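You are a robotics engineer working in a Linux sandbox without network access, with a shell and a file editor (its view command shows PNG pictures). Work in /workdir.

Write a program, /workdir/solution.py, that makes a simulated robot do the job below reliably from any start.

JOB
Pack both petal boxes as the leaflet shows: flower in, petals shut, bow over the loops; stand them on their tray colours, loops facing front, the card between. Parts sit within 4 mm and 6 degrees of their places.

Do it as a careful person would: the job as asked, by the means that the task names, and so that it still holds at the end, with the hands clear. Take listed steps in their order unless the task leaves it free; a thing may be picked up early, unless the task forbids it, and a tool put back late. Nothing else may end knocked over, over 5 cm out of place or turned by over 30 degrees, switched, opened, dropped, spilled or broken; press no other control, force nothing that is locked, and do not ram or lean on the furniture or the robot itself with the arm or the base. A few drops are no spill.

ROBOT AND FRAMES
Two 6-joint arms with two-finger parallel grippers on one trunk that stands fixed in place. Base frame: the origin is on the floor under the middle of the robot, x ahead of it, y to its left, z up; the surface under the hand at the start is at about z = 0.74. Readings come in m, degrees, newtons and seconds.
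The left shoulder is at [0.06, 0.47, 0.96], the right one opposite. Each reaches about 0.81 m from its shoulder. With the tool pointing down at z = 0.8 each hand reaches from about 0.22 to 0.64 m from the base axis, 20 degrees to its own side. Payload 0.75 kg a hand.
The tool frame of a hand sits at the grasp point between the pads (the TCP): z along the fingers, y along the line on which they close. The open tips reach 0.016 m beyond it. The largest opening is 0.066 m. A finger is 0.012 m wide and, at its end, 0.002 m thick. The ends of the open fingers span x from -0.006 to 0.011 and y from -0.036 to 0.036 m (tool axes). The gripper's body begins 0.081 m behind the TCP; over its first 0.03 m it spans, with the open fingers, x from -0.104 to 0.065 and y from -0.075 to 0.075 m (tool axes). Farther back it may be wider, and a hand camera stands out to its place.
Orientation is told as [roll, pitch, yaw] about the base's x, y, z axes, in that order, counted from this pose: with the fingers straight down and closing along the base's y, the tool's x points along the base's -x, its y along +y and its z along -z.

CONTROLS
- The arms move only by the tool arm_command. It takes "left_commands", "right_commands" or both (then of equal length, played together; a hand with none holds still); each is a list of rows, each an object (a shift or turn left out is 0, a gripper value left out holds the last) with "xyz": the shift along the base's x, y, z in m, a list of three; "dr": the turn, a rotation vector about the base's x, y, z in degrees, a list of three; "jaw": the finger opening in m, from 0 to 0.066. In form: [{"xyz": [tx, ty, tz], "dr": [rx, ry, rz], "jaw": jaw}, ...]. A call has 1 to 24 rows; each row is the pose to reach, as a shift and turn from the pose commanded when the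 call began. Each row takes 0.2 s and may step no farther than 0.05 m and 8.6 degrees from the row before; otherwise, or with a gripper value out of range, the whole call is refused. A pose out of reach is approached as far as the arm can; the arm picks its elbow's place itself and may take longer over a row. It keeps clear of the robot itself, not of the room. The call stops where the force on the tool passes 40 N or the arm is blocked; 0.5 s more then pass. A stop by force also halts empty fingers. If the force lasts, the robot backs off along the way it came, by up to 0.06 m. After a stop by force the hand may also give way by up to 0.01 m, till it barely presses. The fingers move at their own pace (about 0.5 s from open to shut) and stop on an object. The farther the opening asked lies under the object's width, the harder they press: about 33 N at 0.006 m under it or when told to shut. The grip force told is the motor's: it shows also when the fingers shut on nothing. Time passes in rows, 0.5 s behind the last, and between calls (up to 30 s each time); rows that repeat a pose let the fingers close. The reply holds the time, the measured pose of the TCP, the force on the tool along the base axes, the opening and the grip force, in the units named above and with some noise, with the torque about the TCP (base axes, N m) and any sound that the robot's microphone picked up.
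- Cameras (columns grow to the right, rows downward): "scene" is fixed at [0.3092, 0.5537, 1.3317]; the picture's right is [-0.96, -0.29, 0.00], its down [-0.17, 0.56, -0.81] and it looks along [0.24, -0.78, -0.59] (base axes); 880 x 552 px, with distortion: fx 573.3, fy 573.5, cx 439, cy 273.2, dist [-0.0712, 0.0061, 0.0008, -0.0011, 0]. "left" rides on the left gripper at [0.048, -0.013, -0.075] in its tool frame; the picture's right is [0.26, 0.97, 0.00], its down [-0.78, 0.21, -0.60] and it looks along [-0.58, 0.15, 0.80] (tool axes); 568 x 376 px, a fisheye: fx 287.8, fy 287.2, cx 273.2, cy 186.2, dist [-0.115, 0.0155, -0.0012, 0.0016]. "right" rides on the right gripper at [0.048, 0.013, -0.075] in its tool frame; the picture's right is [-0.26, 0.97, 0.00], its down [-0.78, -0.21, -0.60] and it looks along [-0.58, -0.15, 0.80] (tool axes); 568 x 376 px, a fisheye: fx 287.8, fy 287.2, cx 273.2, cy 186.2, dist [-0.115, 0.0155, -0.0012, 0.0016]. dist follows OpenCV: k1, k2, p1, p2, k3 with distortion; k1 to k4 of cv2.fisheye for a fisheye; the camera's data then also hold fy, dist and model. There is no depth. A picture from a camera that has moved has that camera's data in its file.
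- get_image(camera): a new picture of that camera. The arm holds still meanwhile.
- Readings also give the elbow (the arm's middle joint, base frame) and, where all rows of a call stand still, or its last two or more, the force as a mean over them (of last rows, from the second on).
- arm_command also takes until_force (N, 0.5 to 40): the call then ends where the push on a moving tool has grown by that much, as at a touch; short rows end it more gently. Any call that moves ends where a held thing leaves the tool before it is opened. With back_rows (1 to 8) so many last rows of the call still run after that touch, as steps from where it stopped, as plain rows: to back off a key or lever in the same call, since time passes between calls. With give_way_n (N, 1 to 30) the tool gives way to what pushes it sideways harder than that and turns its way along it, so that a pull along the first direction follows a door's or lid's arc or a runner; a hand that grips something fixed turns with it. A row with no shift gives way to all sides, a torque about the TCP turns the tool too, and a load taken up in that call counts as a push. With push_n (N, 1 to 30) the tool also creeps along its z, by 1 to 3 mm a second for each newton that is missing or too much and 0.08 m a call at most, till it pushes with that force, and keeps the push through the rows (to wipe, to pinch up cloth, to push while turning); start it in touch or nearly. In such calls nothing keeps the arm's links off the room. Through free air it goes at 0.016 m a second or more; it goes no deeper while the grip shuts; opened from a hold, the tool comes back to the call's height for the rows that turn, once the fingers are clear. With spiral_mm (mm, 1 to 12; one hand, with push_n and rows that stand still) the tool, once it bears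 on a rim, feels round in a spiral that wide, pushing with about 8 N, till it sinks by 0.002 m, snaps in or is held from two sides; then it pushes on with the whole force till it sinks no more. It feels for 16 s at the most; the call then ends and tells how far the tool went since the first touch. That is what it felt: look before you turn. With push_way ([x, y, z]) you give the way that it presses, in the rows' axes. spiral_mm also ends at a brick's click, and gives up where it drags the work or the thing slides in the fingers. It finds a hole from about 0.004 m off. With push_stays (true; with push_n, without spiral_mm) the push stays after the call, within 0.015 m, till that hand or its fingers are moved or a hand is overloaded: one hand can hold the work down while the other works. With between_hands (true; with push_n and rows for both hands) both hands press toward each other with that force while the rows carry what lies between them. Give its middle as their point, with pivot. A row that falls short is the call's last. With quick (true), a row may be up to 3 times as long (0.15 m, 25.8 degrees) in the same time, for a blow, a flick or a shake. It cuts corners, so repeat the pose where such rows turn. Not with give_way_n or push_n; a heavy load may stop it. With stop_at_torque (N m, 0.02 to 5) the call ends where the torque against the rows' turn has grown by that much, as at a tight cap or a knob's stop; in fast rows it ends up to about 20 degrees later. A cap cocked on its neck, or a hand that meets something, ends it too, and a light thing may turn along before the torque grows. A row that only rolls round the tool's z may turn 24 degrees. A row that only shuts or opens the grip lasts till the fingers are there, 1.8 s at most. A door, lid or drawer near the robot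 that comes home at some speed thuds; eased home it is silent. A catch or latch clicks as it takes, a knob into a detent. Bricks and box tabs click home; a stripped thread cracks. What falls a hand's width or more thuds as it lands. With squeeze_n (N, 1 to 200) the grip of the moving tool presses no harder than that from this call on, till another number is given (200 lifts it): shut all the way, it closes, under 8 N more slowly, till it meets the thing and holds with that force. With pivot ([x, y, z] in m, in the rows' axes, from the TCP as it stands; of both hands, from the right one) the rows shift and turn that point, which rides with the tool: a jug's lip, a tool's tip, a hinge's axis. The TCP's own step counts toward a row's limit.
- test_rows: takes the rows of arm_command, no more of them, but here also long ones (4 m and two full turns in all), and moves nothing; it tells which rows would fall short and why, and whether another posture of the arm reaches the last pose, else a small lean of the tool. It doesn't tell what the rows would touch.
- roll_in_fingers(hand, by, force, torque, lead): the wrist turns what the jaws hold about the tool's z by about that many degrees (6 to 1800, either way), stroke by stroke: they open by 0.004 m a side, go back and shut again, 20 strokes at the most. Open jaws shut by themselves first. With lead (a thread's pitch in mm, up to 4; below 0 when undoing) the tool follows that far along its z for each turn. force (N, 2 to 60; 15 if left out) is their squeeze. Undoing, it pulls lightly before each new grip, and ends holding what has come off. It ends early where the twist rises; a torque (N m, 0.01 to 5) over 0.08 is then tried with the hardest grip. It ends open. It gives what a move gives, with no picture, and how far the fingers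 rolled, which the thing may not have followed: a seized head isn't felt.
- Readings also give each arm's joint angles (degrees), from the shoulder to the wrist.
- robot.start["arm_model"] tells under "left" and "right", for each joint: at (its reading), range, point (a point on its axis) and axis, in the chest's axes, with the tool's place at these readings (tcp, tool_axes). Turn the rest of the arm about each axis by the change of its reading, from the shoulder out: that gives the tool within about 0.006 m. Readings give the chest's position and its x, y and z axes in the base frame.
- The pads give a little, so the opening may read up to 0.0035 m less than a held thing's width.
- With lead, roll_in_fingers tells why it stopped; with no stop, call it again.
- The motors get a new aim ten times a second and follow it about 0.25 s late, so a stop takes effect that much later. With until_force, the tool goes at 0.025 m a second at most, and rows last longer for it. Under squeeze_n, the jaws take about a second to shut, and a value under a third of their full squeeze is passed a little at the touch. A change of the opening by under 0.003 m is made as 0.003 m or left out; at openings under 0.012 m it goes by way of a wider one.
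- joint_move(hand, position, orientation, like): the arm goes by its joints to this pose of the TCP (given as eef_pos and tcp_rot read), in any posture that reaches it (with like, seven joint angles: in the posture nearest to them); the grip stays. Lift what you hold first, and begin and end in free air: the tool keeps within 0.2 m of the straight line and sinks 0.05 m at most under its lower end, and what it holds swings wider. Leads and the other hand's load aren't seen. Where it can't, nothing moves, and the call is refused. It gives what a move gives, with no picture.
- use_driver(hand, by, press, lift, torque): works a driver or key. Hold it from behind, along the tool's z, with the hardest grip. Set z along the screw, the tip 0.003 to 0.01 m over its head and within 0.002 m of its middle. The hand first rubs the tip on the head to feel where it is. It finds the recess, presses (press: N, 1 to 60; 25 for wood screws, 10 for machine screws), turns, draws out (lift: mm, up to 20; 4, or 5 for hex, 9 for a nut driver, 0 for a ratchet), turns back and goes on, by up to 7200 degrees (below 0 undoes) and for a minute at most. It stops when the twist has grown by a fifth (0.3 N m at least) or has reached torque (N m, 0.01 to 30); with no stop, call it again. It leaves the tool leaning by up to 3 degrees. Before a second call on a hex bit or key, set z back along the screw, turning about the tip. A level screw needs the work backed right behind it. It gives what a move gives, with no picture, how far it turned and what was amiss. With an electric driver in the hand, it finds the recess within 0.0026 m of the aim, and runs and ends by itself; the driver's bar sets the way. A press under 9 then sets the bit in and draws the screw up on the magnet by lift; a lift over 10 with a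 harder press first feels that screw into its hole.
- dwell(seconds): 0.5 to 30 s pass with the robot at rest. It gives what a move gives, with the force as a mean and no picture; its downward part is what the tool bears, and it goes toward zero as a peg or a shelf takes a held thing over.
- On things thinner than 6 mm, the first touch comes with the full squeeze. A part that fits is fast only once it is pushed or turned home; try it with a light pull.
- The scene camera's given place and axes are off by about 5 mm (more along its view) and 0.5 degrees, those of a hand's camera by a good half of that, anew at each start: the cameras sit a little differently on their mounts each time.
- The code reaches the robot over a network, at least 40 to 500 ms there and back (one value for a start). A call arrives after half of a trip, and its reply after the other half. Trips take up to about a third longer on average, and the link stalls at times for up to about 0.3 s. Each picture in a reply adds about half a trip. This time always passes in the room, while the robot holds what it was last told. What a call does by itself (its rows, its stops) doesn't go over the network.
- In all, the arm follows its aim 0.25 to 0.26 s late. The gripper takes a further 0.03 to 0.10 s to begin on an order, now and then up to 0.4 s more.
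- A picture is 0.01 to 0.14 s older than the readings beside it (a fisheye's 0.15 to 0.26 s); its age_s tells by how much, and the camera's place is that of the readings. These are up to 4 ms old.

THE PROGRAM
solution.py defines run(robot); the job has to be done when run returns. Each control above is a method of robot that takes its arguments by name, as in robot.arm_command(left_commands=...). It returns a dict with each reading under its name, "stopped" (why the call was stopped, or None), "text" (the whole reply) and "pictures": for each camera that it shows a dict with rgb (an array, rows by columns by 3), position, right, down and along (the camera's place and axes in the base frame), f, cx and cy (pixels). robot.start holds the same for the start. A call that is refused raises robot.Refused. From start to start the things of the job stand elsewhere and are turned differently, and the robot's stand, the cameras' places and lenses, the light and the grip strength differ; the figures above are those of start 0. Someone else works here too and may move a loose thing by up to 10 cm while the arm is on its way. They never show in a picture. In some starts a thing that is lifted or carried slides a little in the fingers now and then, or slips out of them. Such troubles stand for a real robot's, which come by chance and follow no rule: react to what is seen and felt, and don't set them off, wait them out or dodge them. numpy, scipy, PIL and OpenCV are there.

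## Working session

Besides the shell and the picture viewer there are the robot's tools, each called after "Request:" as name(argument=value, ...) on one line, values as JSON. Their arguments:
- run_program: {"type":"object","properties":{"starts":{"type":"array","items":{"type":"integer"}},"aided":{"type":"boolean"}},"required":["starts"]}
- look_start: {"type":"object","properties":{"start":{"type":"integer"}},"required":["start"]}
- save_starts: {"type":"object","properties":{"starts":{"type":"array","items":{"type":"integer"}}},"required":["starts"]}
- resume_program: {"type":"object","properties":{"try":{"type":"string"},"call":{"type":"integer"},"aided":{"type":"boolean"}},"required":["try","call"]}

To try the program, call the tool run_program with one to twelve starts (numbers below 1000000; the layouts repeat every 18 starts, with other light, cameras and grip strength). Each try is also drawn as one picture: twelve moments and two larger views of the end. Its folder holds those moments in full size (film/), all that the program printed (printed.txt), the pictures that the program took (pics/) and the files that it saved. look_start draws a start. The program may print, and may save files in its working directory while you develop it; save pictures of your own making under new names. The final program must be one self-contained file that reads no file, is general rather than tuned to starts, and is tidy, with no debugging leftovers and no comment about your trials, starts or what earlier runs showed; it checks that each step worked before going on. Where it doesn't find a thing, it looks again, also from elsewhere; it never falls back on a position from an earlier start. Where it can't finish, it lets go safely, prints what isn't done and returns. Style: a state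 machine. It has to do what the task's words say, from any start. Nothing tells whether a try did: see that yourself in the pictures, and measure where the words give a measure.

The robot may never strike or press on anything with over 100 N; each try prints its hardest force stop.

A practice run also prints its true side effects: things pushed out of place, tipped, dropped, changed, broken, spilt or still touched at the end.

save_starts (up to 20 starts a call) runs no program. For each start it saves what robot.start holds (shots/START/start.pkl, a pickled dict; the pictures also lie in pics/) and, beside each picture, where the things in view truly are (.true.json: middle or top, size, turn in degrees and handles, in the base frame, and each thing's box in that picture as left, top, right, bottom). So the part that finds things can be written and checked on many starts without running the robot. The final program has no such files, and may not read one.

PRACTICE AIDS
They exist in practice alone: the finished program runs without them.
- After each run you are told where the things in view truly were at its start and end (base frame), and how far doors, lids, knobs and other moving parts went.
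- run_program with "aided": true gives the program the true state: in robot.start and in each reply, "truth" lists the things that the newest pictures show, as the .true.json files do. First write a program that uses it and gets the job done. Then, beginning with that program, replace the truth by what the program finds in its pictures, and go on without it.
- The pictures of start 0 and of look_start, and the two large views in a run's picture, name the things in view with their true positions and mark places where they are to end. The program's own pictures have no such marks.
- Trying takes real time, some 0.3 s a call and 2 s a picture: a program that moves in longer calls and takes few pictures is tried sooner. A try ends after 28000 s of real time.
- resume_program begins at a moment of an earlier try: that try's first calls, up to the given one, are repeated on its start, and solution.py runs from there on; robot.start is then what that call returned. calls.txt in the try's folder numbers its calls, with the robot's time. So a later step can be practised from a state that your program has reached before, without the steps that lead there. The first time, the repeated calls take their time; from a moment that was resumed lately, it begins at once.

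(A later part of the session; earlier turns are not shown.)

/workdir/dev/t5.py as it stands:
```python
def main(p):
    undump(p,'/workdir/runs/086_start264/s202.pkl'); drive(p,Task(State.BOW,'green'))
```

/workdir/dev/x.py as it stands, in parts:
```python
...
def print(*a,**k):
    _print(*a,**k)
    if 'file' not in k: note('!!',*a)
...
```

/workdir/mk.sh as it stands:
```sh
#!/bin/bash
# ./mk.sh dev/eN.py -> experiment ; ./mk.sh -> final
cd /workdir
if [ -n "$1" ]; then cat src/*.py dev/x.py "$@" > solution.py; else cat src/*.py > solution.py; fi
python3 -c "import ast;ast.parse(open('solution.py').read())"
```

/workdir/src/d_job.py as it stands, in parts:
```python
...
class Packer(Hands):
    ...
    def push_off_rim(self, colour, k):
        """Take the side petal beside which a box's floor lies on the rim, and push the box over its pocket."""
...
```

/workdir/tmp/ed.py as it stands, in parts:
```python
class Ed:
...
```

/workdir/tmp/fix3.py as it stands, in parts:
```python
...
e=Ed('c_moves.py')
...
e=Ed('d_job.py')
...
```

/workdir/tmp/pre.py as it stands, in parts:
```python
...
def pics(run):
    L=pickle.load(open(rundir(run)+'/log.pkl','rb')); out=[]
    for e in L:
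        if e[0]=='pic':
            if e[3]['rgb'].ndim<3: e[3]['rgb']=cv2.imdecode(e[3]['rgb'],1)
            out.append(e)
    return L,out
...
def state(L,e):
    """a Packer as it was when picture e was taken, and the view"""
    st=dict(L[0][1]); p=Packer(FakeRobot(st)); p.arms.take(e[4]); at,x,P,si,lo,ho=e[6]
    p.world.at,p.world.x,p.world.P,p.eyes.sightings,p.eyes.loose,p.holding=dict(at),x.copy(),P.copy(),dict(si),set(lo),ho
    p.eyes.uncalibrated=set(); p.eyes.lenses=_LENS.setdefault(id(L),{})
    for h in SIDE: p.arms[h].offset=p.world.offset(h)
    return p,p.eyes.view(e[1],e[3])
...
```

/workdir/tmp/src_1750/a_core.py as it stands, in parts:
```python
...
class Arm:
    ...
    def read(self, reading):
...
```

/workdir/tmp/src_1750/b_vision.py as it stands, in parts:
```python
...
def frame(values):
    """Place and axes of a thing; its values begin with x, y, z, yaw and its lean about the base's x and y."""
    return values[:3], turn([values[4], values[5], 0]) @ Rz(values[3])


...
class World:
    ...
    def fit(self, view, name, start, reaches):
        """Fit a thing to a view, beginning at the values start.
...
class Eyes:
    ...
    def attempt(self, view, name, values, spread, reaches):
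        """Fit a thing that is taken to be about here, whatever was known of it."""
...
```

```bash
cd /workdir && python3 - <<'E'
exec(open('/workdir/tmp/ed.py').read()); e=Ed('d_job.py')
e('''            rise = np.degrees(frame(box)[1][2, 1])
            if abs(rise) > 5:
                self.push_off_rim(colour, 1 if rise > 0 else 3)
''','''            rise = np.degrees(frame(box)[1][2, 1])
            high = 1 if rise > 0 else 3
            if abs(rise) > 6 and box[6 + high] > 60:        # a steeper petal would lever the box out when gripped
                self.push_off_rim(colour, high)
''')
E
./mk.sh dev/t5.py; grep -n "^class \|^def \|    def " src/b_vision.py | sed -n 1,200p; awk '/^class Eyes/,0' src/b_vision.py
```

```text
17:def sample(image, uv):
22:def solid(mask, size=3):
27:class Lens:
28:    def __init__(self, picture):
36:    def _spread(self, t):
40:    def _warp(self, x, y):
46:    def project(self, points, pose):
55:    def rays(self, uv):
69:def on_level(pose, rays, z=TABLE):
75:class View:
78:    def __init__(self, camera, picture, lens, arm=None, wood=None):
100:    def shows(self, *names):
103:    def hide_fingers(self, pose):
111:    def grooves(self):
114:    def mask(self, *names):
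117:    def mask_about(self, colour, quads, pose):
126:    def refine(self, points, normals):
133:    def normals(self, points, tangents, pose):
138:    def draw(self, quads, pose, zoom=1):
144:    def match(self, shape, pose, mask, reach, hidden, lowest):
174:def strip(a, b, across=0):
182:def joined(shapes):
186:def placed(shape, p, R):
190:def outline(corners, per_side):
196:def rectangle(half_x, half_y, z, per_side=6):
200:def panel(corners, per_side=10):
205:def block(half_x, half_y, low, high, per_side=10):
214:def round_shape(*profile):
220:def petal_edge(height, knots, inward, half_width):
239:def petal_frame(k, angle):
244:def box_shape(angles):
249:def bow_shape():
261:def card_shape(sunk):
268:def hollow(x, half, floor, rim, eye):
288:def frame(values):
293:def values_of(p, R):
299:def kind_of(name):
303:def sees_slot(tray, eye):
308:def looks_of(name, values, eye):
334:def finger_edges(width):
345:def mounted(hand, mount):
349:def find_mount(view):
364:        def misses(z):
375:def petal_rim(profile, heights, k, angle, beside):
381:def across(uv, outward):
388:def brightening(image, uv, normals):
392:def fit_loop_petal(view, pose, colour, box, near, covered):
399:    def seen(z):
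411:        def misses(z):
422:def gauge(view, pose, colour, box):
451:def on_work_area(p):
455:def blobs(view, pose, colour, z):
463:def overlay(view, pose, quads, worth):
479:def search_tray(view, pose, values):
487:def stands_in_wood(view, pose, card):
495:def search(view, pose, name, values):
528:class World:
534:    def __init__(self):
542:    def __getitem__(self, name):
545:    def put(self, name, value, spread):
554:    def loosen(self, name, spread):
558:    def spread(self, name):
561:    def new_posture(self, hand):
564:    def offset(self, hand, x=None):
568:    def camera(self, view, x=None):
584:    def fit(self, view, name, start, reaches):
616:            def misses(shapes, pose):
643:def lying(name, fallen=False):
656:class Eyes:
659:    def __init__(self, robot, arms):
669:    def view(self, camera, picture=None):
684:    def calibrate(self, view):
690:    def lose(self, name):
697:    def new_posture(self, hand):
701:    def accept(self, name, fit):
708:    def follow(self, view, name, fitting=0.6):
715:    def reaches(self, view, name):
720:    def attempt(self, view, name, values, spread, reaches):
730:    def choose(self, view, name, guesses, spread, reaches):
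736:    def candidates(self, view, name, values):
741:        def apart(a, b):
750:    def sight(self, view, name):
class Eyes:
    """Takes pictures and keeps the world's picture of the things and the arms up to date."""

    def __init__(self, robot, arms):
        self.robot, self.arms, self.world = robot, arms, World()
        self.lenses, self.wood = {}, {}
        self.sightings = dict.fromkeys(THINGS, 0)       # 0: the thing's place is not known
        self.loose = set(THINGS)                        # the things that have not been put in their places
        self.fallen = set()
        self.uncalibrated = set(SIDE)
        for name in THINGS:
            self.world.put(name, *lying(name))

    def view(self, camera, picture=None):
        if picture is None:
            if camera in SIDE:
                self.arms.rest()
            picture = self.robot.get_image(camera=camera)["pictures"][camera]
        if camera not in self.lenses:
            self.lenses[camera] = Lens(picture)
        view = View(camera, picture, self.lenses[camera], self.arms.arm.get(camera), self.wood.get(camera))
        self.wood[camera] = view.wood
        if camera in self.uncalibrated and view.width > OPEN - 0.002:
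            self.calibrate(view)
        if camera in SIDE:
            view.hide_fingers(mounted(camera, self.world[camera + " mount"]))
        return view

    def calibrate(self, view):
        mount, support = find_mount(view)
        if support >= 35:
            self.world.put(view.camera + " mount", mount, [0.0005] * 3 + [0.15] * 3)
            self.uncalibrated.discard(view.camera)

    def lose(self, name):
        """Have a thing sought anew."""
        self.sightings[name] = 0
        if name not in self.loose:
            self.loose.add(name)
            self.fallen.add(name)

    def new_posture(self, hand):
        self.world.new_posture(hand)
        self.arms[hand].offset = self.world.offset(hand)

    def accept(self, name, fit):
        self.world.x, self.world.P = fit.x, fit.P
        self.sightings[name] += 1
        for hand in SIDE:
            self.arms[hand].offset = self.world.offset(hand)
        return True

    def follow(self, view, name, fitting=0.6):
        """Refine the place of a thing that is about where it is thought to be; gives whether it shows there."""
        world, kind = self.world, kind_of(name)
        world.loosen(name, [0.0004, 0.0004, 0.0001, 3 if kind == "bow" else 0.2, 0, 0] + [0.5] * 4 * (kind == "box"))
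        fit = world.fit(view, name, world[name], self.reaches(view, name))
        return fit.fitting > fitting and fit.in_sight > 0.25 and fit.surprise < 60 and self.accept(name, fit)

    def reaches(self, view, name):
        """How many pixels away to seek a thing's edges, round by round."""
        first = np.clip(0.011 * view.lens.f[0] / np.linalg.norm(view.told[0] - self.world[name][:3]), 10, 26)
        return [int(reach) for reach in np.geomspace(first, 3, 4 + int(first > 14))] + [3]

    def attempt(self, view, name, values, spread, reaches):
        """Fit a thing that is taken to be about here, whatever was known of it."""
        world = self.world
        world.camera(view)
        before = world.x.copy(), world.P.copy()
        world.put(name, values, spread)
        fit = world.fit(view, name, values, reaches)
        world.x, world.P = before
        return fit

    def choose(self, view, name, guesses, spread, reaches):
        """Fit a thing from each of several guesses and keep the best; gives whether it shows."""
        best = max((self.attempt(view, name, np.array(guess), np.array(spread), reaches) for guess in guesses),
                   key=lambda fit: (fit.fitting - 0.5) * fit.in_sight)
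        return best.fitting > 0.55 and best.in_sight > 0.3 and self.accept(name, best)

    def candidates(self, view, name, values):
        """Where a search puts a thing; it does not stray far, and one bow is not taken for the other."""
        world, known, pose = self.world, self.sightings[name], self.world.camera(view)
        twins = [world[other] for other in BOWS if name in BOWS and other != name and self.sightings[other]]

        def apart(a, b):
            a, b = a[:3] - pose[0], b[:3] - pose[0]
            return np.linalg.norm(a - b * a[2] / b[2])
        for start in search(view, pose, name, values)[:4]:
            away = apart(start, world[name]) if known else 0.04
            if (away < 0.15 and all(apart(start, twin) > min(away, 0.04) for twin in twins)
                    and (name in self.loose or abs(start[3] - values[3]) < 35)):
                yield start

    def sight(self, view, name):
        """Look for a thing, also away from its known place; gives whether it shows."""
        world, loose = self.world, name in self.loose
        if self.sightings[name] and self.follow(view, name, 0.75 if loose else 0.6):
            return True
        values, spread = lying(name, name in self.fallen)
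        values[3] = world[name][3]
        if not loose:
            values, spread = world[name], np.maximum(spread, world.spread(name))
        fits = []
        for start in list(self.candidates(view, name, values)):
            fit = world.fit(view, name, start, (5, 4, 3, 3)) if self.sightings[name] else None
            if fit is None or fit.surprise > 40 or fit.fitting < 0.7:
                reaches = (5, 4, 3, 3) if loose and name not in self.fallen else self.reaches(view, name)
                fit = self.attempt(view, name, start, spread, reaches)
            fits.append(fit)
        fits = [fit for fit in fits if fit.fitting > 0.6 and fit.in_sight > 0.45]
        return bool(fits) and self.accept(name, max(fits, key=lambda fit: fit.fitting))
```

Request:
resume_program(try="086_start264", call=202, aided=true)

```text
start 264: the program ran to its end; ended at 462 s after 56 calls; force stops 0; side effects: none; picture: runs/088_start264/film.png
truly, at the start (base frame, m): wooden favour tray middle [0.491, -0.019, 0.749], turned -90.0 degrees; green favour box middle [0.314, 0.003, 0.74], turned -26.0 degrees; yellow wax rose middle [0.324, 0.128, 0.755], turned 6.0 degrees; ribbon bow middle [0.378, 0.411, 0.746], turned 145.0 degrees; pink favour box middle [0.369, -0.118, 0.74], turned -12.0 degrees; purple wax peony middle [0.613, -0.215, 0.75], turned 84.0 degrees; ribbon bow middle [0.326, -0.338, 0.746], turned -126.0 degrees; greeting card middle [0.461, -0.27, 0.773], turned -85.0 degrees; pink box right petal middle [0.359, -0.168, 0.752], turned to 72.2 degrees (shut 0.0, open 70.0); card holder middle [0.461, -0.27, 0.75], turned -85.0 degrees; pink box back loop petal middle [0.425, -0.13, 0.757], turned to 72.1 degrees (shut 0.0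, open 70.0); pink box front loop petal middle [0.314, -0.107, 0.757], turned to 72.1 degrees (shut 0.0, open 70.0); pink box left petal middle [0.379, -0.069, 0.752], turned to 72.2 degrees (shut 0.0, open 70.0); green box front loop petal middle [0.263, 0.028, 0.757], turned to 72.1 degrees (shut 0.0, open 70.0); green box right petal middle [0.292, -0.042, 0.752], turned to 72.2 degrees (shut 0.0, open 70.0); green box left petal middle [0.337, 0.048, 0.752], turned to 72.2 degrees (shut 0.0, open 70.0)
truly, at the end (base frame, m): wooden favour tray middle [0.335, -0.004, 0.749], turned -91.0 degrees; green favour box middle [0.337, 0.086, 0.746], turned -87.0 degrees; yellow wax rose middle [0.337, 0.087, 0.762], turned 9.0 degrees; ribbon bow middle [0.378, 0.411, 0.746], turned 145.0 degrees; pink favour box middle [0.334, -0.094, 0.746], turned 85.0 degrees; purple wax peony middle [0.334, -0.094, 0.757], turned 78.0 degrees; ribbon bow middle [0.326, -0.338, 0.746], turned -126.0 degrees; greeting card middle [0.461, -0.27, 0.773], turned -85.0 degrees; green box front loop petal middle [0.336, 0.108, 0.78], turned to 1.0 degrees (shut 0.0, open 70.0); green box back loop petal middle [0.338, 0.064, 0.78], turned to 0.8 degrees (shut 0.0, open 70.0); pink box front loop petal middle [0.332, -0.116, 0.78], turned to 1.0 degrees (shut 0.0, open 70.0); pink box back loop petal middle [0.336, -0.072, 0.779], turned to 0.4 degrees (shut 0.0, open 70.0); green box right petal middle [0.31, 0.085, 0.772], turned to 5.1 degrees (shut 0.0, open 70.0); green box left petal middle [0.364, 0.087, 0.772], turned to 6.2 degrees (shut 0.0, open 70.0); pink box left petal middle [0.307, -0.092, 0.772], turned to 4.9 degrees (shut 0.0, open 70.0); pink box right petal middle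 [0.361, -0.096, 0.772], turned to 6.0 degrees (shut 0.0, open 70.0)
truly, parts that move: pink box right petal turns from 0 (shut) to 70 (open) degrees: 72.2 at the start, -0 to 72.2 on the way, 6 at the end; pink box back loop petal turns from 0 (shut) to 70 (open) degrees: 72.1 at the start, -0 to 72.1 on the way, 0.4 at the end; pink box front loop petal turns from 0 (shut) to 70 (open) degrees: 72.1 at the start, -0 to 72.1 on the way, 1 at the end; pink box left petal turns from 0 (shut) to 70 (open) degrees: 72.2 at the start, -0 to 72.6 on the way, 4.9 at the end; green box front loop petal turns from 0 (shut) to 70 (open) degrees: 72.1 at the start, -0 to 72.1 on the way, 1 at the end; green box right petal turns from 0 (shut) to 70 (open) degrees: 72.2 at the start, -0 to 72.2 on the way, 5.1 at the end; green box left petal turns from 0 (shut) to 70 (open) degrees: 72.2 at the start, -0 to 72.2 on the way, 6.2 at the end; green box back loop petal turns from 0 (shut) to 70 (open) degrees: 6.2 at the start, -0 to 6.2 on the way, 0.8 at the end
```

```bash
cd /workdir && grep -v "fit [0-4][0-9] \|fit [0-9] " runs/088_start264/notes.txt | cut -c1-220 | head -40; cat tmp/pre.py; sed -n 476,526p src/b_vision.py; sed -n 640,654p src/b_vision.py
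```

```text
  c205 r pink box: fit 100 sight 96 sur 1 [334.6 -90.7 759.4  88.9   0.3  -2.6  72.2  72.7  71.2  65.3] true [338 -94 757] yaw 89.0 tilt 2.0 [70.6, 72.6, 70.3, 65.4]
  c213 r pink box: fit 93 sight 97 sur 12 [332.8 -90.8 753.5  88.7  -0.4  -9.3  13.7  40.5  21.7  66.1] true [338 -93 754] yaw 88.0 tilt 10.0 [13.5, 40.6, 21.6, 65.4]
  c226 r pink box: fit 95 sight 100 sur 5 [330.6 -90.  755.2  88.8   0.8  -5.5  19.   26.8  25.4  66.6] true [334 -93 753] yaw 89.0 tilt 5.0 [19.3, 27.1, 25.9, 67.0]
  c234 r pink box: fit 77 sight 99 sur 5 [329.8 -90.8 746.9  89.8   0.    0.1  13.7  29.1  12.7  17.4] true [333 -93 750] yaw 89.0 tilt 0.0 [12.9, 27.7, 22.7, 16.2]
  c234 r pink box: fit 95 sight 99 sur 2 [329.9 -90.7 749.3  89.5   0.   -0.2  13.6  28.2  22.8  17.1] true [333 -93 750] yaw 89.0 tilt 0.0 [12.9, 27.7, 22.7, 16.2]
  c234 r pink box: fit 57 sight 100 sur 4 [329.4 -91.7 751.7  89.8  -7.2   0.   11.   26.4  59.   18.2] true [333 -93 750] yaw 89.0 tilt 0.0 [12.9, 27.7, 22.7, 16.2]
  c234 r pink box: fit 78 sight 96 sur 4 [330.1 -89.4 752.5  89.    6.3  -0.4  58.   27.2  18.1  15.6] true [333 -93 750] yaw 89.0 tilt 0.0 [12.9, 27.7, 22.7, 16.2]
  c234 r pink box: fit 55 sight 100 sur 2 [328.8 -90.5 752.   89.7  -0.    7.2  13.   56.3  12.1  13.2] true [333 -93 750] yaw 89.0 tilt 0.0 [12.9, 27.7, 22.7, 16.2]
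== call 234 t 425 real 73 SINK pink -> SHUT
  c237 r pink box: fit 97 sight 99 sur 0 [329.9 -90.4 749.4  89.7   0.   -0.2  13.4  27.9  22.9  17.1] true [333 -93 750] yaw 89.0 tilt 0.0 [12.9, 27.7, 22.7, 16.2]
  c240 l green box: fit 94 sight 90 sur 2 [332.4  88.8 748.5 -90.4   0.4  -0.6   6.7  17.5  19.   16.4] true [335  86 747] yaw -91.0 tilt 0.0 [5.6, 17.4, 18.4, 15.9]
  G c254 t457 g [6.3 4.9] true [0.8, 6.2, 1.0, 5.1] yaw -87.0 -86.8 tray [0.335, -0.004] -91.0 hand [333.1  92.1 785. ] card 0 fl [0. 1.]
  G c256 t459 p [4.5 5.9] true [0.4, 4.9, 1.0, 6.0] yaw 85.0 85.0 tray [0.335, -0.004] -91.0 hand [329.7 -94.  784.6] card 0 fl [0. 0.]
== call 257 t 462 real 120 SHUT  -> BOW
END tray [0.335, -0.004] -91 | g [0, 0] z6 yaw -86 tilt 0 [0.8, 6.2, 1.0, 5.1] fl [-1, 0] z16 t0 bow [-326, 35] z0 y52 t0 | p [0, 1] z6 yaw 86 tilt 0 [0.4, 4.9, 1.0, 6.0] fl [0, 0] z11 t0 bow [244, -4] z0 y-31 t0 | card 
import sys,pickle,time,glob; sys.path.insert(0,'/workdir/dev')
for _f in sorted(glob.glob('/workdir/src/*.py')): exec(compile(open(_f).read(),_f,'exec'))
np.set_printoptions(precision=2,suppress=True,linewidth=200)
from sheet import sheet,rundir
TN={'green box':'green favour box','pink box':'pink favour box','tray':'wooden favour tray','rose':'yellow wax rose','peony':'purple wax peony','card':'greeting card'}
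def tru(T,n,near):
    ts=[t for k,t in T.items() if k==TN.get(n) or n.endswith('bow') and k.startswith('bow')]
    return min(ts,key=lambda t:np.linalg.norm(near[:2]-t['centre'][:2])) if ts else None
def terr(T,n,v):
    t=tru(T,n,v)
    if t is None: return '?'
    e=(v[:2]-t['centre'][:2])*1e3
    return '%.0f,%.0f'%tuple(e)+('' if n in FLOWERS else '/%.0f'%wrap(v[3]-t['yaw'],180))
class FakeRobot:
    def __init__(s,start): s.start=start
def crop(v,n,val,pose,size=240,pad=1.35):
    shapes=looks_of(n,val,pose[0]); uv=np.vstack([v.lens.project(s[1],pose) for s in shapes.values()]); c=(uv.min(0)+uv.max(0))/2; r=max(np.ptp(uv,axis=0).max()/2*pad,8); k=size/2/r
    M=np.array([[k,0,size/2-k*c[0]],[0,k,size/2-k*c[1]]]); im=cv2.warpAffine(np.ascontiguousarray(v.rgb[...,::-1]).astype(np.uint8),M,(size,size),flags=cv2.INTER_CUBIC)
    for s in shapes.values():
        m=cv2.warpAffine(v.draw(s[0],pose,4),np.array([[k/4,0,M[0,2]-k*.375],[0,k/4,M[1,2]-k*.375]]),(size,size))>127
        cv2.drawContours(im,cv2.findContours(m.astype(np.uint8),cv2.RETR_LIST,cv2.CHAIN_APPROX_NONE)[0],-1,(0,0,255),1)
    return im
def pics(run):
    L=pickle.load(open(rundir(run)+'/log.pkl','rb')); out=[]
    for e in L:
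        if e[0]=='pic':
            if e[3]['rgb'].ndim<3: e[3]['rgb']=cv2.imdecode(e[3]['rgb'],1)
            out.append(e)
    return L,out
_LENS={}
def state(L,e):
    """a Packer as it was when picture e was taken, and the view"""
    st=dict(L[0][1]); p=Packer(FakeRobot(st)); p.arms.take(e[4]); at,x,P,si,lo,ho=e[6]
    p.world.at,p.world.x,p.world.P,p.eyes.sightings,p.eyes.loose,p.holding=dict(at),x.copy(),P.copy(),dict(si),set(lo),ho
    p.eyes.uncalibrated=set(); p.eyes.lenses=_LENS.setdefault(id(L),{})
    for h in SIDE: p.arms[h].offset=p.world.offset(h)
    return p,p.eyes.view(e[1],e[3])
PAL=np.array([(90,140,190),(150,230,150),(200,170,250),(40,110,20),(110,30,200),(160,30,110),(0,220,230),(0,200,0),(220,220,220),(0,120,160)],np.uint8)
def classes(v): k=PAL[v.kind]; k[v.dark]=0; return k
def bgr(v): return np.ascontiguousarray(v.rgb[...,::-1]).astype(np.uint8)
    return best / 2, np.array(at) - reach


def search_tray(view, pose, values):
    ends = [[p for p, area in blobs(view, pose, colour + " felt", TABLE + 0.01)
             if 0.2 < area / max(1, np.count_nonzero(view.draw(rectangle(0.03, 0.03, 0, 1)[None, :4] + p, pose))) < 1.3]
            for colour in POCKET_AT]
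    return [np.r_[(a + b)[:2] / 2, values[2], heading(b - a), values[4:]]
            for a in ends[0] for b in ends[1] if abs(np.linalg.norm(b - a) - 0.18) < 0.025]


def stands_in_wood(view, pose, card):
    """The leaflet and the arms have grey patches too, but only the card has its wooden holder all round it."""
    p, R = frame(card)
    top = placed(HOLDER, np.r_[p[:2], TABLE], R)[0][-1:]
    holder = view.draw(top, pose) > view.draw(placed(card_shape(card[6]), p, R)[0], pose)
    return np.count_nonzero(view.mask("wood") & holder) > 0.84 * np.count_nonzero(holder)


def search(view, pose, name, values):
    """Values at which a thing that lies like this, but elsewhere, would fit the picture; the best first."""
    kind = kind_of(name)
    if kind == "tray":
        return search_tray(view, pose, values)
    (colour, shape), = looks_of(name, np.r_[0, 0, values[2], 0, values[4:]], pose[0]).items()
    level = shape[0][..., 2].mean()
    covered = view.dark | view.mask(*IN_FRONT.get(kind, ("green", "pink")))
    worth = np.where(view.mask(colour), 1, np.where(covered, 0, -1)).astype(np.float32)
    found = []
    for p, area in blobs(view, pose, colour, level):
        p = p * [1, 1, 0]
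        size = [np.count_nonzero(view.draw(placed(shape, p, Rz(a))[0], pose)) for a in (0, 60, 120)]
        if not 0.12 * min(size) < area < 1.6 * max(size):
            continue
        for yaws in [[values[3]]] if kind == "flower" else [range(0, 90, 6), range(90, 180, 6)]:
            at = p
            for _ in range(2):
                score, shift, yaw = max(((*overlay(view, pose, placed(shape, at, Rz(a))[0], worth), a) for a in yaws),
                                        key=lambda trial: trial[0])
                at = on_level(pose, view.lens.rays(view.lens.project(at + UP * level, pose) + shift), level) * [1, 1, 0]
                yaws = [yaw] if kind == "flower" else range(yaw - 8, yaw + 9, 2)
            there = np.r_[at[:2], values[2], values[3] + wrap(yaw - values[3], 180), values[4:]]
            if score > 0.42 and on_work_area(at) and (kind != "card" or stands_in_wood(view, pose, there)):
                found.append((score, there))
    return [values for _, values in sorted(found, key=lambda item: -item[0])]


# ---------------------------------------------------------------- what is known of the arms and the things

Fit = namedtuple("Fit", "x P fitting in_sight surprise")

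THINGS = ("green box", "pink box", "tray", *BOWS, "rose", "peony", "card")


def lying(name, fallen=False):
    """The values of a thing as it is laid out, and how far they may differ where only a search has placed it.

    A thing that has fallen may lie on or against another.
    """
    kind = kind_of(name)
    more = {"box": [FLAT] * 4, "card": [0.012]}.get(kind, [])
    height, lean, petals = (0.012, 0.2 if kind == "flower" else 8, 6) if fallen else (0.0003, 0.2, 1.5)
    return (np.r_[0, 0, TABLE + 0.008 * (kind == "card"), 0, 0, 0, more],
            np.r_[0.03, 0.03, height, 0.1 if kind == "flower" else 10, lean, lean,
                  [petals if kind == "box" else 0.0003] * len(more)])
```

```bash
cd /workdir && cat > tmp/q1.py <<'E'
exec(open('/workdir/tmp/pre.py').read())
import glob,os
def test(run,cams=('scene',)):
    L,P=pics(run)
    for e in P:
        if e[1] in cams and 'tray' not in e[6][4]:
            p,v=state(L,e); b=p.world['tray'].copy(); t0=time.time()
            gs=[b+[dx,dy,0,a,0,0] for dx,dy in ((0,0),(.02,0),(-.02,0),(0,.02),(0,-.02)) for a in (0,)]
            sp=np.array([0.01,0.01,0.0003,5,0.2,0.2])
            fs=[p.eyes.attempt(v,'tray',g,sp,(20,14,8,5,3,3)) for g in gs]
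            f=max(fs,key=lambda fit:(fit.fitting-0.5)*fit.in_sight); n=f.x[p.world.at['tray']]
            t=e[5]['wooden favour tray']
            print(run,e[1],e[2],'was',np.round(b[:2]*1e3),round(b[3],1),'now',np.round(n[:2]*1e3),round(n[3],1),'true',t['centre'][:2],t['yaw'],'fit %.2f sight %.2f'%(f.fitting,f.in_sight),'%.1fs'%(time.time()-t0))
test('87:264')
for r in sorted(glob.glob('runs/086_*')): test('86:'+r.split('start')[1])
E
python3 tmp/q1.py 2>&1 | cut -c1-200
```

```text
87:264 scene c255 survey was [331.  -1.] -90.6 now [351.  -1.] -90.6 true [0.313, -0.004] -99.0 fit 0.00 sight 0.00 0.1s
87:264 scene c266 survey was [331.  -1.] -90.6 now [351.  -1.] -90.6 true [0.313, -0.004] -99.0 fit 0.00 sight 0.00 0.1s
87:264 scene c277 survey was [331.  -1.] -90.6 now [351.  -1.] -90.6 true [0.313, -0.004] -99.0 fit 0.00 sight 0.00 0.2s
87:264 scene c288 survey was [331.  -1.] -90.6 now [351.  -1.] -90.6 true [0.313, -0.004] -99.0 fit 0.00 sight 0.00 0.2s
87:264 scene c292 drive was [331.  -1.] -90.6 now [351.  -1.] -90.6 true [0.313, -0.004] -99.0 fit 0.00 sight 0.00 0.2s
86:212 scene c407 drive was [333.  -3.] -90.6 now [337.  -2.] -93.7 true [0.333, -0.006] -90.0 fit 0.77 sight 0.55 0.2s
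86:215 scene c414 drive was [336.  -1.] -91.3 now [336.  -1.] -91.3 true [0.336, 0.001] -90.0 fit 0.00 sight 0.03 0.2s
86:216 scene c461 drive was [334.  -3.] -88.8 now [342.  17.] -91.4 true [0.336, -0.001] -88.0 fit 0.28 sight 0.62 0.2s
86:219 scene c402 drive was [336.  -5.] -89.9 now [335.  -3.] -90.8 true [0.335, -0.005] -90.0 fit 0.28 sight 0.40 0.2s
86:235 scene c436 drive was [338.  -0.] -90.3 now [338.  -0.] -90.3 true [0.34, 0.0] -90.0 fit 0.00 sight 0.03 0.2s
86:239 scene c413 drive was [334.   0.] -90.3 now [327.   5.] -87.3 true [0.329, 0.001] -90.0 fit 0.18 sight 0.78 0.2s
86:248 scene c168 survey was [332.   0.] -90.1 now [332.   0.] -90.1 true [0.333, -0.001] -90.0 fit 0.00 sight 0.00 0.2s
86:248 scene c434 drive was [333.  -2.] -89.9 now [332.   1.] -89.4 true [0.333, -0.004] -90.0 fit 0.04 sight 0.35 0.2s
86:249 scene c439 drive was [338.  -1.] -89.5 now [337.  -1.] -89.5 true [0.339, -0.001] -90.0 fit 0.47 sight 0.57 0.2s
86:264 scene c258 survey was [330.  -1.] -90.6 now [350.  -1.] -90.6 true [0.334, -0.003] -91.0 fit 0.00 sight 0.00 0.2s
86:264 scene c490 drive was [332.  -1.] -90.9 now [332.  -1.] -90.9 true [0.336, -0.003] -91.0 fit 0.00 sight 0.00 0.2s
86:266 scene c449 drive was [334.  -2.] -90.3 now [333.  -3.] -90.4 true [0.334, -0.004] -90.0 fit 0.24 sight 0.28 0.2s
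86:289 scene c400 drive was [335.  -4.] -89.7 now [335. -26.] -88.8 true [0.336, -0.004] -89.0 fit 0.12 sight 0.68 0.2s
86:298 scene c414 drive was [336.  -2.] -91.6 now [332.  -4.] -92.8 true [0.335, -0.002] -90.0 fit 0.42 sight 0.23 0.2s
```

```bash
cd /workdir && cat > tmp/q1.py <<'E'
exec(open('/workdir/tmp/pre.py').read())
import glob,os
def test(run):
    L,P=pics(run)
    for e in P:
        if 'see_box' in e[2] or 'over_box' in e[2]:
            p,v=state(L,e); b=p.world['tray'].copy(); t0=time.time()
            gs=[b+[dx,dy,0,a,0,0] for dx,dy in ((0,0),(.015,0),(-.015,0),(0,.015),(0,-.015)) for a in (0,)]
            sp=np.array([0.01,0.01,0.0003,5,0.2,0.2])
            fs=[p.eyes.attempt(v,'tray',g,sp,(26,20,14,8,5,3,3)) for g in gs]
            f=max(fs,key=lambda fit:(fit.fitting-0.5)*fit.in_sight); n=f.x[p.world.at['tray']]
            t=e[5]['wooden favour tray']
            print(run,e[1],e[2],'was',np.round(b[:2]*1e3),round(b[3],1),'now',np.round(n[:2]*1e3),round(n[3],1),'true',t['centre'][:2],t['yaw'],'fit %.2f sight %.2f'%(f.fitting,f.in_sight),'%.1fs'%(time.time()-t0))
test('87:264'); test('86:212'); test('86:248')
E
python3 tmp/q1.py 2>&1 | cut -c1-200; sed -n 300,333p src/b_vision.py
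```

```text
87:264 right c205 see_box was [331.  -1.] -90.5 now [331.  -1.] -90.5 true [0.334, -0.003] -91.0 fit 0.00 sight 0.05 0.2s
87:264 right c226 see_box was [331.  -1.] -90.6 now [346.  -1.] -90.6 true [0.334, -0.003] -91.0 fit 0.00 sight 0.09 0.2s
87:264 right c247 see_box was [331.  -1.] -90.6 now [316.  -1.] -90.6 true [0.313, -0.004] -99.0 fit 0.00 sight 0.00 0.2s
87:264 right c258 see_box was [331.  -1.] -90.6 now [316.  -1.] -90.6 true [0.313, -0.004] -99.0 fit 0.00 sight 0.00 0.2s
87:264 right c269 see_box was [331.  -1.] -90.6 now [316.  -1.] -90.6 true [0.313, -0.004] -99.0 fit 0.00 sight 0.00 0.2s
87:264 right c280 see_box was [331.  -1.] -90.6 now [316.  -1.] -90.6 true [0.313, -0.004] -99.0 fit 0.00 sight 0.00 0.2s
87:264 right c291 see_box was [331.  -1.] -90.6 now [316.  -1.] -90.6 true [0.313, -0.004] -99.0 fit 0.00 sight 0.00 0.2s
86:212 left c132 see_box was [333.  -2.] -90.8 now [333.  -2.] -90.8 true [0.333, -0.005] -91.0 fit 0.00 sight 0.00 0.2s
86:212 right c199 see_box was [333.  -2.] -90.8 now [333.  -2.] -90.8 true [0.333, -0.005] -91.0 fit 0.00 sight 0.00 0.2s
86:212 right c210 see_box was [333.  -2.] -90.8 now [333.  -2.] -91.0 true [0.333, -0.005] -91.0 fit 1.00 sight 1.00 0.2s
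86:212 left c213 see_box was [333.  -2.] -90.8 now [333.  -3.] -90.7 true [0.333, -0.005] -91.0 fit 1.00 sight 1.00 0.2s
86:212 right c275 see_box was [333.  -2.] -90.4 now [334.  -3.] -90.4 true [0.334, -0.005] -91.0 fit 0.75 sight 0.92 0.2s
86:212 left c278 see_box was [333.  -2.] -90.4 now [334.  -3.] -90.5 true [0.334, -0.005] -91.0 fit 1.00 sight 1.00 0.2s
86:212 right c363 see_box was [334.  -3.] -90.6 now [341.  -4.] -93.1 true [0.334, -0.006] -90.0 fit 0.38 sight 0.40 0.2s
86:212 left c366 see_box was [334.  -3.] -90.6 now [336.  -2.] -92.7 true [0.334, -0.006] -90.0 fit 0.37 sight 0.50 0.2s
86:248 left c129 see_box was [332.   0.] -90.1 now [332.   0.] -90.1 true [0.333, -0.001] -90.0 fit 0.00 sight 0.00 0.2s
86:248 right c193 see_box was [332.   0.] -90.1 now [332.   0.] -90.1 true [0.333, -0.001] -90.0 fit 0.00 sight 0.00 0.2s
86:248 right c204 see_box was [332.   0.] -90.1 now [332.   1.] -90.0 true [0.333, -0.001] -90.0 fit 1.00 sight 1.00 0.2s
86:248 left c207 see_box was [332.   0.] -90.1 now [332.   2.] -90.0 true [0.333, -0.001] -90.0 fit 0.67 sight 0.80 0.2s
86:248 right c283 see_box was [331.   0.] -90.3 now [332.   0.] -90.5 true [0.333, -0.002] -91.0 fit 1.00 sight 1.00 0.2s
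86:248 left c286 see_box was [331.   0.] -90.3 now [331.  -0.] -90.3 true [0.333, -0.002] -91.0 fit 0.42 sight 0.90 0.2s
86:248 right c391 see_box was [333.  -1.] -90.7 now [330.  -3.] -89.3 true [0.334, -0.003] -90.0 fit 0.50 sight 0.90 0.2s
86:248 left c394 see_box was [333.  -1.] -90.7 now [337.  -2.] -92.6 true [0.334, -0.003] -90.0 fit 0.33 sight 0.50 0.2s
    return "flower" if name in FLOWERS else name.split()[-1]


def sees_slot(tray, eye):
    p, R = frame(tray)
    return np.linalg.norm(eye - p) < 0.26 and abs((eye - p) @ R[:, 1]) < 0.4 * (eye - p)[2]


def looks_of(name, values, eye):
    """The coloured parts of a thing, as {colour: shape}.

    A box's further values are its petals' angles; the card's is the depth to which it is sunk in a slot.
    """
    kind, (p, R) = kind_of(name), frame(values)
    if kind == "tray":
        parts = {colour + " felt": hollow(x, [POCKET_HALF] * 2, POCKET_FLOOR, POCKET_RIM, R.T @ (eye - p))
                 for colour, x in POCKET_AT.items()}
        parts["slot"] = SLOT
    elif kind == "box":
        parts = {name.split()[0]: box_shape(values[6:])}
    elif kind == "card":
        parts = {"grey": card_shape(values[6])}
    else:
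        parts = {"bow": BOW} if kind == "bow" else {name: FLOWERS[name]}
    return {colour: placed(shape, p, R) for colour, shape in parts.items()}


# ---------------------------------------------------------------- the fingers, seen by their own camera

# The corners of a finger's end in the tool frame, with y counted from its pad.
FINGER = np.array([[8.79, 0, 15.9], [-1.34, 0, 15.88], [-22.31, 5.33, -48],
                   [9.07, 1.86, 14.13], [20.41, 23.05, -39.5]]) / 1000
```

```bash
cd /workdir && rm -rf tmp/src_1810 && cp -r src tmp/src_1810 && ./mk.sh dev/all.py && cat dev/all.py dev/sum.sh
```

```text
def main(p): drive(p)
#!/bin/bash
# dev/sum.sh RUN : troubles and verdict of each start
for d in /workdir/runs/$1_start*; do echo "=== $(basename $d) $(grep '^== call' $d/notes.txt | tail -1 | cut -c3-40)"; grep -E '^(!!|END|  call|Traceback)' $d/notes.txt | cut -c1-${2:-330} | uniq -c | sed 's/^ *//'; done
```

Request:
run_program(starts=[299,300,301,302,303,304,305,306,307,308,309,310], aided=true)

```text
start 299: the program ran to its end; ended at 822 s after 512 calls; force stops 0; side effects: none; picture: runs/089_start299/film.png
truly, at the start (base frame, m): wooden favour tray middle [0.504, 0.009, 0.749], turned 76.0 degrees; green favour box middle [0.311, 0.022, 0.74], turned -178.0 degrees; yellow wax rose middle [0.442, 0.359, 0.755], turned 98.0 degrees; ribbon bow middle [0.307, 0.285, 0.746], turned 158.0 degrees; pink favour box middle [0.377, -0.188, 0.74], turned -109.0 degrees; purple wax peony middle [0.497, -0.184, 0.75], turned 145.0 degrees; ribbon bow middle [0.385, -0.342, 0.746], turned -123.0 degrees; greeting card middle [0.518, -0.306, 0.773], turned -90.0 degrees; green box right petal middle [0.309, 0.072, 0.752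], turned to 72.2 degrees (shut 0.0, open 70.0); pink box back loop petal middle [0.358, -0.242, 0.757], turned to 72.1 degrees (shut 0.0, open 70.0); pink box right petal middle [0.329, -0.172, 0.752], turned to 72.2 degrees (shut 0.0, open 70.0); pink box front loop petal middle [0.395, -0.134, 0.757], turned to 72.1 degrees (shut 0.0, open 70.0); green box front loop petal middle [0.368, 0.024, 0.757], turned to 72.1 degrees (shut 0.0, open 70.0); pink box left petal middle [0.424, -0.204, 0.752], turned to 72.2 degrees (shut 0.0, open 70.0); green box back loop petal middle [0.254, 0.02, 0.757], turned to 72.1 degrees (shut 0.0, open 70.0); green box left petal middle [0.313, -0.028, 0.752], turned to 72.2 degrees (shut 0.0, open 70.0)
truly, at the end (base frame, m): wooden favour tray middle [0.342, -0.003, 0.749], turned 90.0 degrees; green favour box middle [0.342, -0.093, 0.746], turned -4.0 degrees; yellow wax rose middle [0.343, -0.092, 0.762], turned -149.0 degrees; ribbon bow middle [0.343, 0.087, 0.81], turned 3.0 degrees; pink favour box middle [0.343, 0.087, 0.746], turned 4.0 degrees; ribbon bow middle [0.342, -0.093, 0.81], turned -4.0 degrees; greeting card middle [0.342, -0.002, 0.771], turned -89.0 degrees; green wax tablet middle [0.359, 0.575, 0.785], turned -90.0 degrees; brass finial middle [0.239, 0.58, 0.755], turned -90.0 degrees; pink wax tablet middle [0.439, 0.575, 0.785], turned -90.0 degrees; yellow wax tablet middle [0.359, 0.655, 0.785], turned -90.0 degrees; tablet holder middle [0.399, 0.615, 0.75], turned -90.0 degrees; blue wax tablet middle [0.439, 0.655, 0.785], turned -90.0 degrees; card holder middle [0.518, -0.306, 0.75], turned -92.0 degrees; green box right petal middle [0.339, -0.119, 0.772], turned to 5.4 degrees (shut 0.0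, open 70.0); pink box left petal middle [0.341, 0.114, 0.772], turned to 5.1 degrees (shut 0.0, open 70.0)
truly, parts that move: green box right petal turns from 0 (shut) to 70 (open) degrees: 72.2 at the start, -0 to 72.9 on the way, 5.4 at the end; pink box back loop petal turns from 0 (shut) to 70 (open) degrees: 72.1 at the start, -0 to 74.3 on the way, -0 at the end; pink box right petal turns from 0 (shut) to 70 (open) degrees: 72.2 at the start, -0 to 84 on the way, 4.7 at the end; pink box front loop petal turns from 0 (shut) to 70 (open) degrees: 72.1 at the start, -0 to 73.4 on the way, -0 at the end; green box front loop petal turns from 0 (shut) to 70 (open) degrees: 72.1 at the start, -0 to 72.1 on the way, -0 at the end; pink box left petal turns from 0 (shut) to 70 (open) degrees: 72.2 at the start, -0 to 84 on the way, 5.1 at the end; green box back loop petal turns from 0 (shut) to 70 (open) degrees: 72.1 at the start, -0 to 74.1 on the way, -0 at the end; green box left petal turns from 0 (shut) to 70 (open) degrees: 72.2 at the start, -0 to 84 on the way, 4.6 at the end
BOW: the grip on the second bow is 0 mm wide

start 300: the program ran to its end; ended at 874 s after 466 calls; force stops 0; side effects: none; picture: runs/089_start300/film.png
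truly, at the start (base frame, m): wooden favour tray middle [0.491, -0.019, 0.749], turned -90.0 degrees; green favour box middle [0.314, 0.003, 0.74], turned -26.0 degrees; yellow wax rose middle [0.324, 0.128, 0.755], turned 6.0 degrees; ribbon bow middle [0.378, 0.411, 0.746], turned 145.0 degrees; pink favour box middle [0.369, -0.118, 0.74], turned -12.0 degrees; purple wax peony middle [0.613, -0.215, 0.75], turned 84.0 degrees; ribbon bow middle [0.326, -0.338, 0.746], turned -126.0 degrees; greeting card middle [0.461, -0.27, 0.773], turned -85.0 degrees; green box left petal middle [0.337, 0.048, 0.752], turned to 72.2 degrees (shut 0.0, open 70.0); green box front loop petal middle [0.263, 0.028, 0.757], turned to 72.1 degrees (shut 0.0, open 70.0); pink box right petal middle [0.359, -0.168, 0.752], turned to 72.2 degrees (shut 0.0, open 70.0); green box back loop petal middle [0.365, -0.022, 0.757], turned to 72.1 degrees (shut 0.0, open 70.0); pink box back loop petal middle [0.425, -0.13, 0.757], turned to 72.1 degrees (shut 0.0, open 70.0); pink box front loop petal middle [0.314, -0.107, 0.757], turned to 72.1 degrees (shut 0.0, open 70.0); card holder middle [0.461, -0.27, 0.75], turned -85.0 degrees; green box right petal middle [0.292, -0.042, 0.752], turned to 72.2 degrees (shut 0.0, open 70.0)
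truly, at the end (base frame, m): wooden favour tray middle [0.336, -0.004, 0.749], turned -91.0 degrees; green favour box middle [0.337, 0.086, 0.746], turned -177.0 degrees; yellow wax rose middle [0.337, 0.085, 0.762], turned -77.0 degrees; ribbon bow middle [0.338, 0.086, 0.81], turned 3.0 degrees; pink favour box middle [0.334, -0.094, 0.746], turned 175.0 degrees; purple wax peony middle [0.334, -0.094, 0.757], turned 169.0 degrees; ribbon bow middle [0.335, -0.094, 0.81], turned -5.0 degrees; greeting card middle [0.336, -0.003, 0.771], turned -90.0 degrees; green wax tablet middle [0.359, 0.575, 0.785], turned -90.0 degrees; pink wax tablet middle [0.439, 0.575, 0.785], turned -90.0 degrees; tablet holder middle [0.399, 0.615, 0.75], turned -90.0 degrees; blue wax tablet middle [0.439, 0.655, 0.785], turned -90.0 degrees; card holder middle [0.46, -0.27, 0.75], turned -85.0 degrees; pink box left petal middle [0.332, -0.121, 0.772], turned to 4.9 degrees (shut 0.0, open 70.0); green box right petal middle [0.336, 0.112, 0.772], turned to 4.8 degrees (shut 0.0, open 70.0); pink box back loop petal middle [0.313, -0.092, 0.779], turned to -0.0 degrees (shut 0.0, open 70.0)
truly, parts that move: green box left petal turns from 0 (shut) to 70 (open) degrees: 72.2 at the start, -0 to 84 on the way, 4.8 at the end; green box front loop petal turns from 0 (shut) to 70 (open) degrees: 72.1 at the start, -0 to 72.1 on the way, -0 at the end; pink box right petal turns from 0 (shut) to 70 (open) degrees: 72.2 at the start, -0 to 84 on the way, 4.8 at the end; green box back loop petal turns from 0 (shut) to 70 (open) degrees: 72.1 at the start, -0 to 72.1 on the way, -0 at the end; pink box back loop petal turns from 0 (shut) to 70 (open) degrees: 72.1 at the start, -0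 to 72.1 on the way, -0 at the end; pink box front loop petal turns from 0 (shut) to 70 (open) degrees: 72.1 at the start, -0 to 73.8 on the way, -0 at the end; green box right petal turns from 0 (shut) to 70 (open) degrees: 72.2 at the start, -0 to 72.9 on the way, 4.8 at the end; pink box left petal turns from 0 (shut) to 70 (open) degrees: 72.2 at the start, -0 to 74.3 on the way, 4.9 at the end
SURVEY: not found: card

start 301: the program ran to its end; ended at 736 s after 393 calls; force stops 0; side effects: none; picture: runs/089_start301/film.png
truly, at the start (base frame, m): wooden favour tray middle [0.473, -0.048, 0.749], turned -81.0 degrees; green favour box middle [0.283, 0.049, 0.74], turned -90.0 degrees; yellow wax rose middle [0.554, 0.172, 0.755], turned 83.0 degrees; ribbon bow middle [0.311, 0.233, 0.746], turned 119.0 degrees; pink favour box middle [0.345, -0.138, 0.74], turned -7.0 degrees; purple wax peony middle [0.262, -0.308, 0.75], turned -2.0 degrees; ribbon bow middle [0.268, -0.214, 0.746], turned -7.0 degrees; greeting card middle [0.433, -0.258, 0.773], turned -92.0 degrees; green box front loop petal middle [0.283, 0.105, 0.757], turned to 72.1 degrees (shut 0.0, open 70.0); green box left petal middle [0.333, 0.049, 0.752], turned to 72.2 degrees (shut 0.0, open 70.0); green box back loop petal middle [0.283, -0.008, 0.757], turned to 72.1 degrees (shut 0.0, open 70.0); green box right petal middle [0.233, 0.049, 0.752], turned to 72.2 degrees (shut 0.0, open 70.0); card holder middle [0.433, -0.258, 0.75], turned -92.0 degrees; pink box right petal middle [0.339, -0.188, 0.752], turned to 72.0 degrees (shut 0.0, open 70.0); pink box back loop petal middle [0.401, -0.145, 0.757], turned to 72.0 degrees (shut 0.0, open 70.0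); pink box left petal middle [0.351, -0.088, 0.752], turned to 72.0 degrees (shut 0.0, open 70.0)
truly, at the end (base frame, m): wooden favour tray middle [0.334, -0.01, 0.749], turned -90.0 degrees; green favour box middle [0.334, 0.08, 0.746], turned -176.0 degrees; yellow wax rose middle [0.334, 0.081, 0.762], turned 29.0 degrees; ribbon bow middle [0.333, 0.08, 0.81], turned 4.0 degrees; pink favour box middle [0.334, -0.1, 0.746], turned 176.0 degrees; purple wax peony middle [0.334, -0.1, 0.757], turned 113.0 degrees; ribbon bow middle [0.335, -0.1, 0.81], turned 176.0 degrees; greeting card middle [0.334, -0.01, 0.771], turned -89.0 degrees; green wax tablet middle [0.359, 0.575, 0.785], turned -90.0 degrees; brass finial middle [0.239, 0.58, 0.755], turned -90.0 degrees; pink wax tablet middle [0.439, 0.575, 0.785], turned -90.0 degrees; yellow wax tablet middle [0.359, 0.655, 0.785], turned -90.0 degrees; tablet holder middle [0.399, 0.615, 0.75], turned -90.0 degrees; blue wax tablet middle [0.439, 0.655, 0.785], turned -90.0 degrees; card holder middle [0.432, -0.258, 0.75], turned -92.0 degrees; pink box left petal middle [0.332, -0.126, 0.772], turned to 4.8 degrees (shut 0.0, open 70.0)
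truly, parts that move: green box front loop petal turns from 0 (shut) to 70 (open) degrees: 72.1 at the start, -0 to 72.3 on the way, -0 at the end; green box left petal turns from 0 (shut) to 70 (open) degrees: 72.2 at the start, -0 to 84 on the way, 4.7 at the end; green box back loop petal turns from 0 (shut) to 70 (open) degrees: 72.1 at the start, -0 to 72.1 on the way, -0 at the end; green box right petal turns from 0 (shut) to 70 (open) degrees: 72.2 at the start, -0 to 72.5 on the way, 5.1 at the end; pink box right petal turns from 0 (shut) to 70 (open) degrees: 72 at the start, -0 to 84 on the way, 5 at the end; pink box back loop petal turns from 0 (shut) to 70 (open) degrees: 72 at the start, -0 to 72 on the way, -0 at the end; pink box left petal turns from 0 (shut) to 70 (open) degrees: 72 at the start, -0 to 73.2 on the way, 4.8 at the end; pink box front loop petal turns from 0 (shut) to 70 (open) degrees: 72 at the start, -0 to 72 on the way, -0 at the end

start 302: the program ran to its end; ended at 832 s after 416 calls; force stops 0; side effects: none; picture: runs/089_start302/film.png
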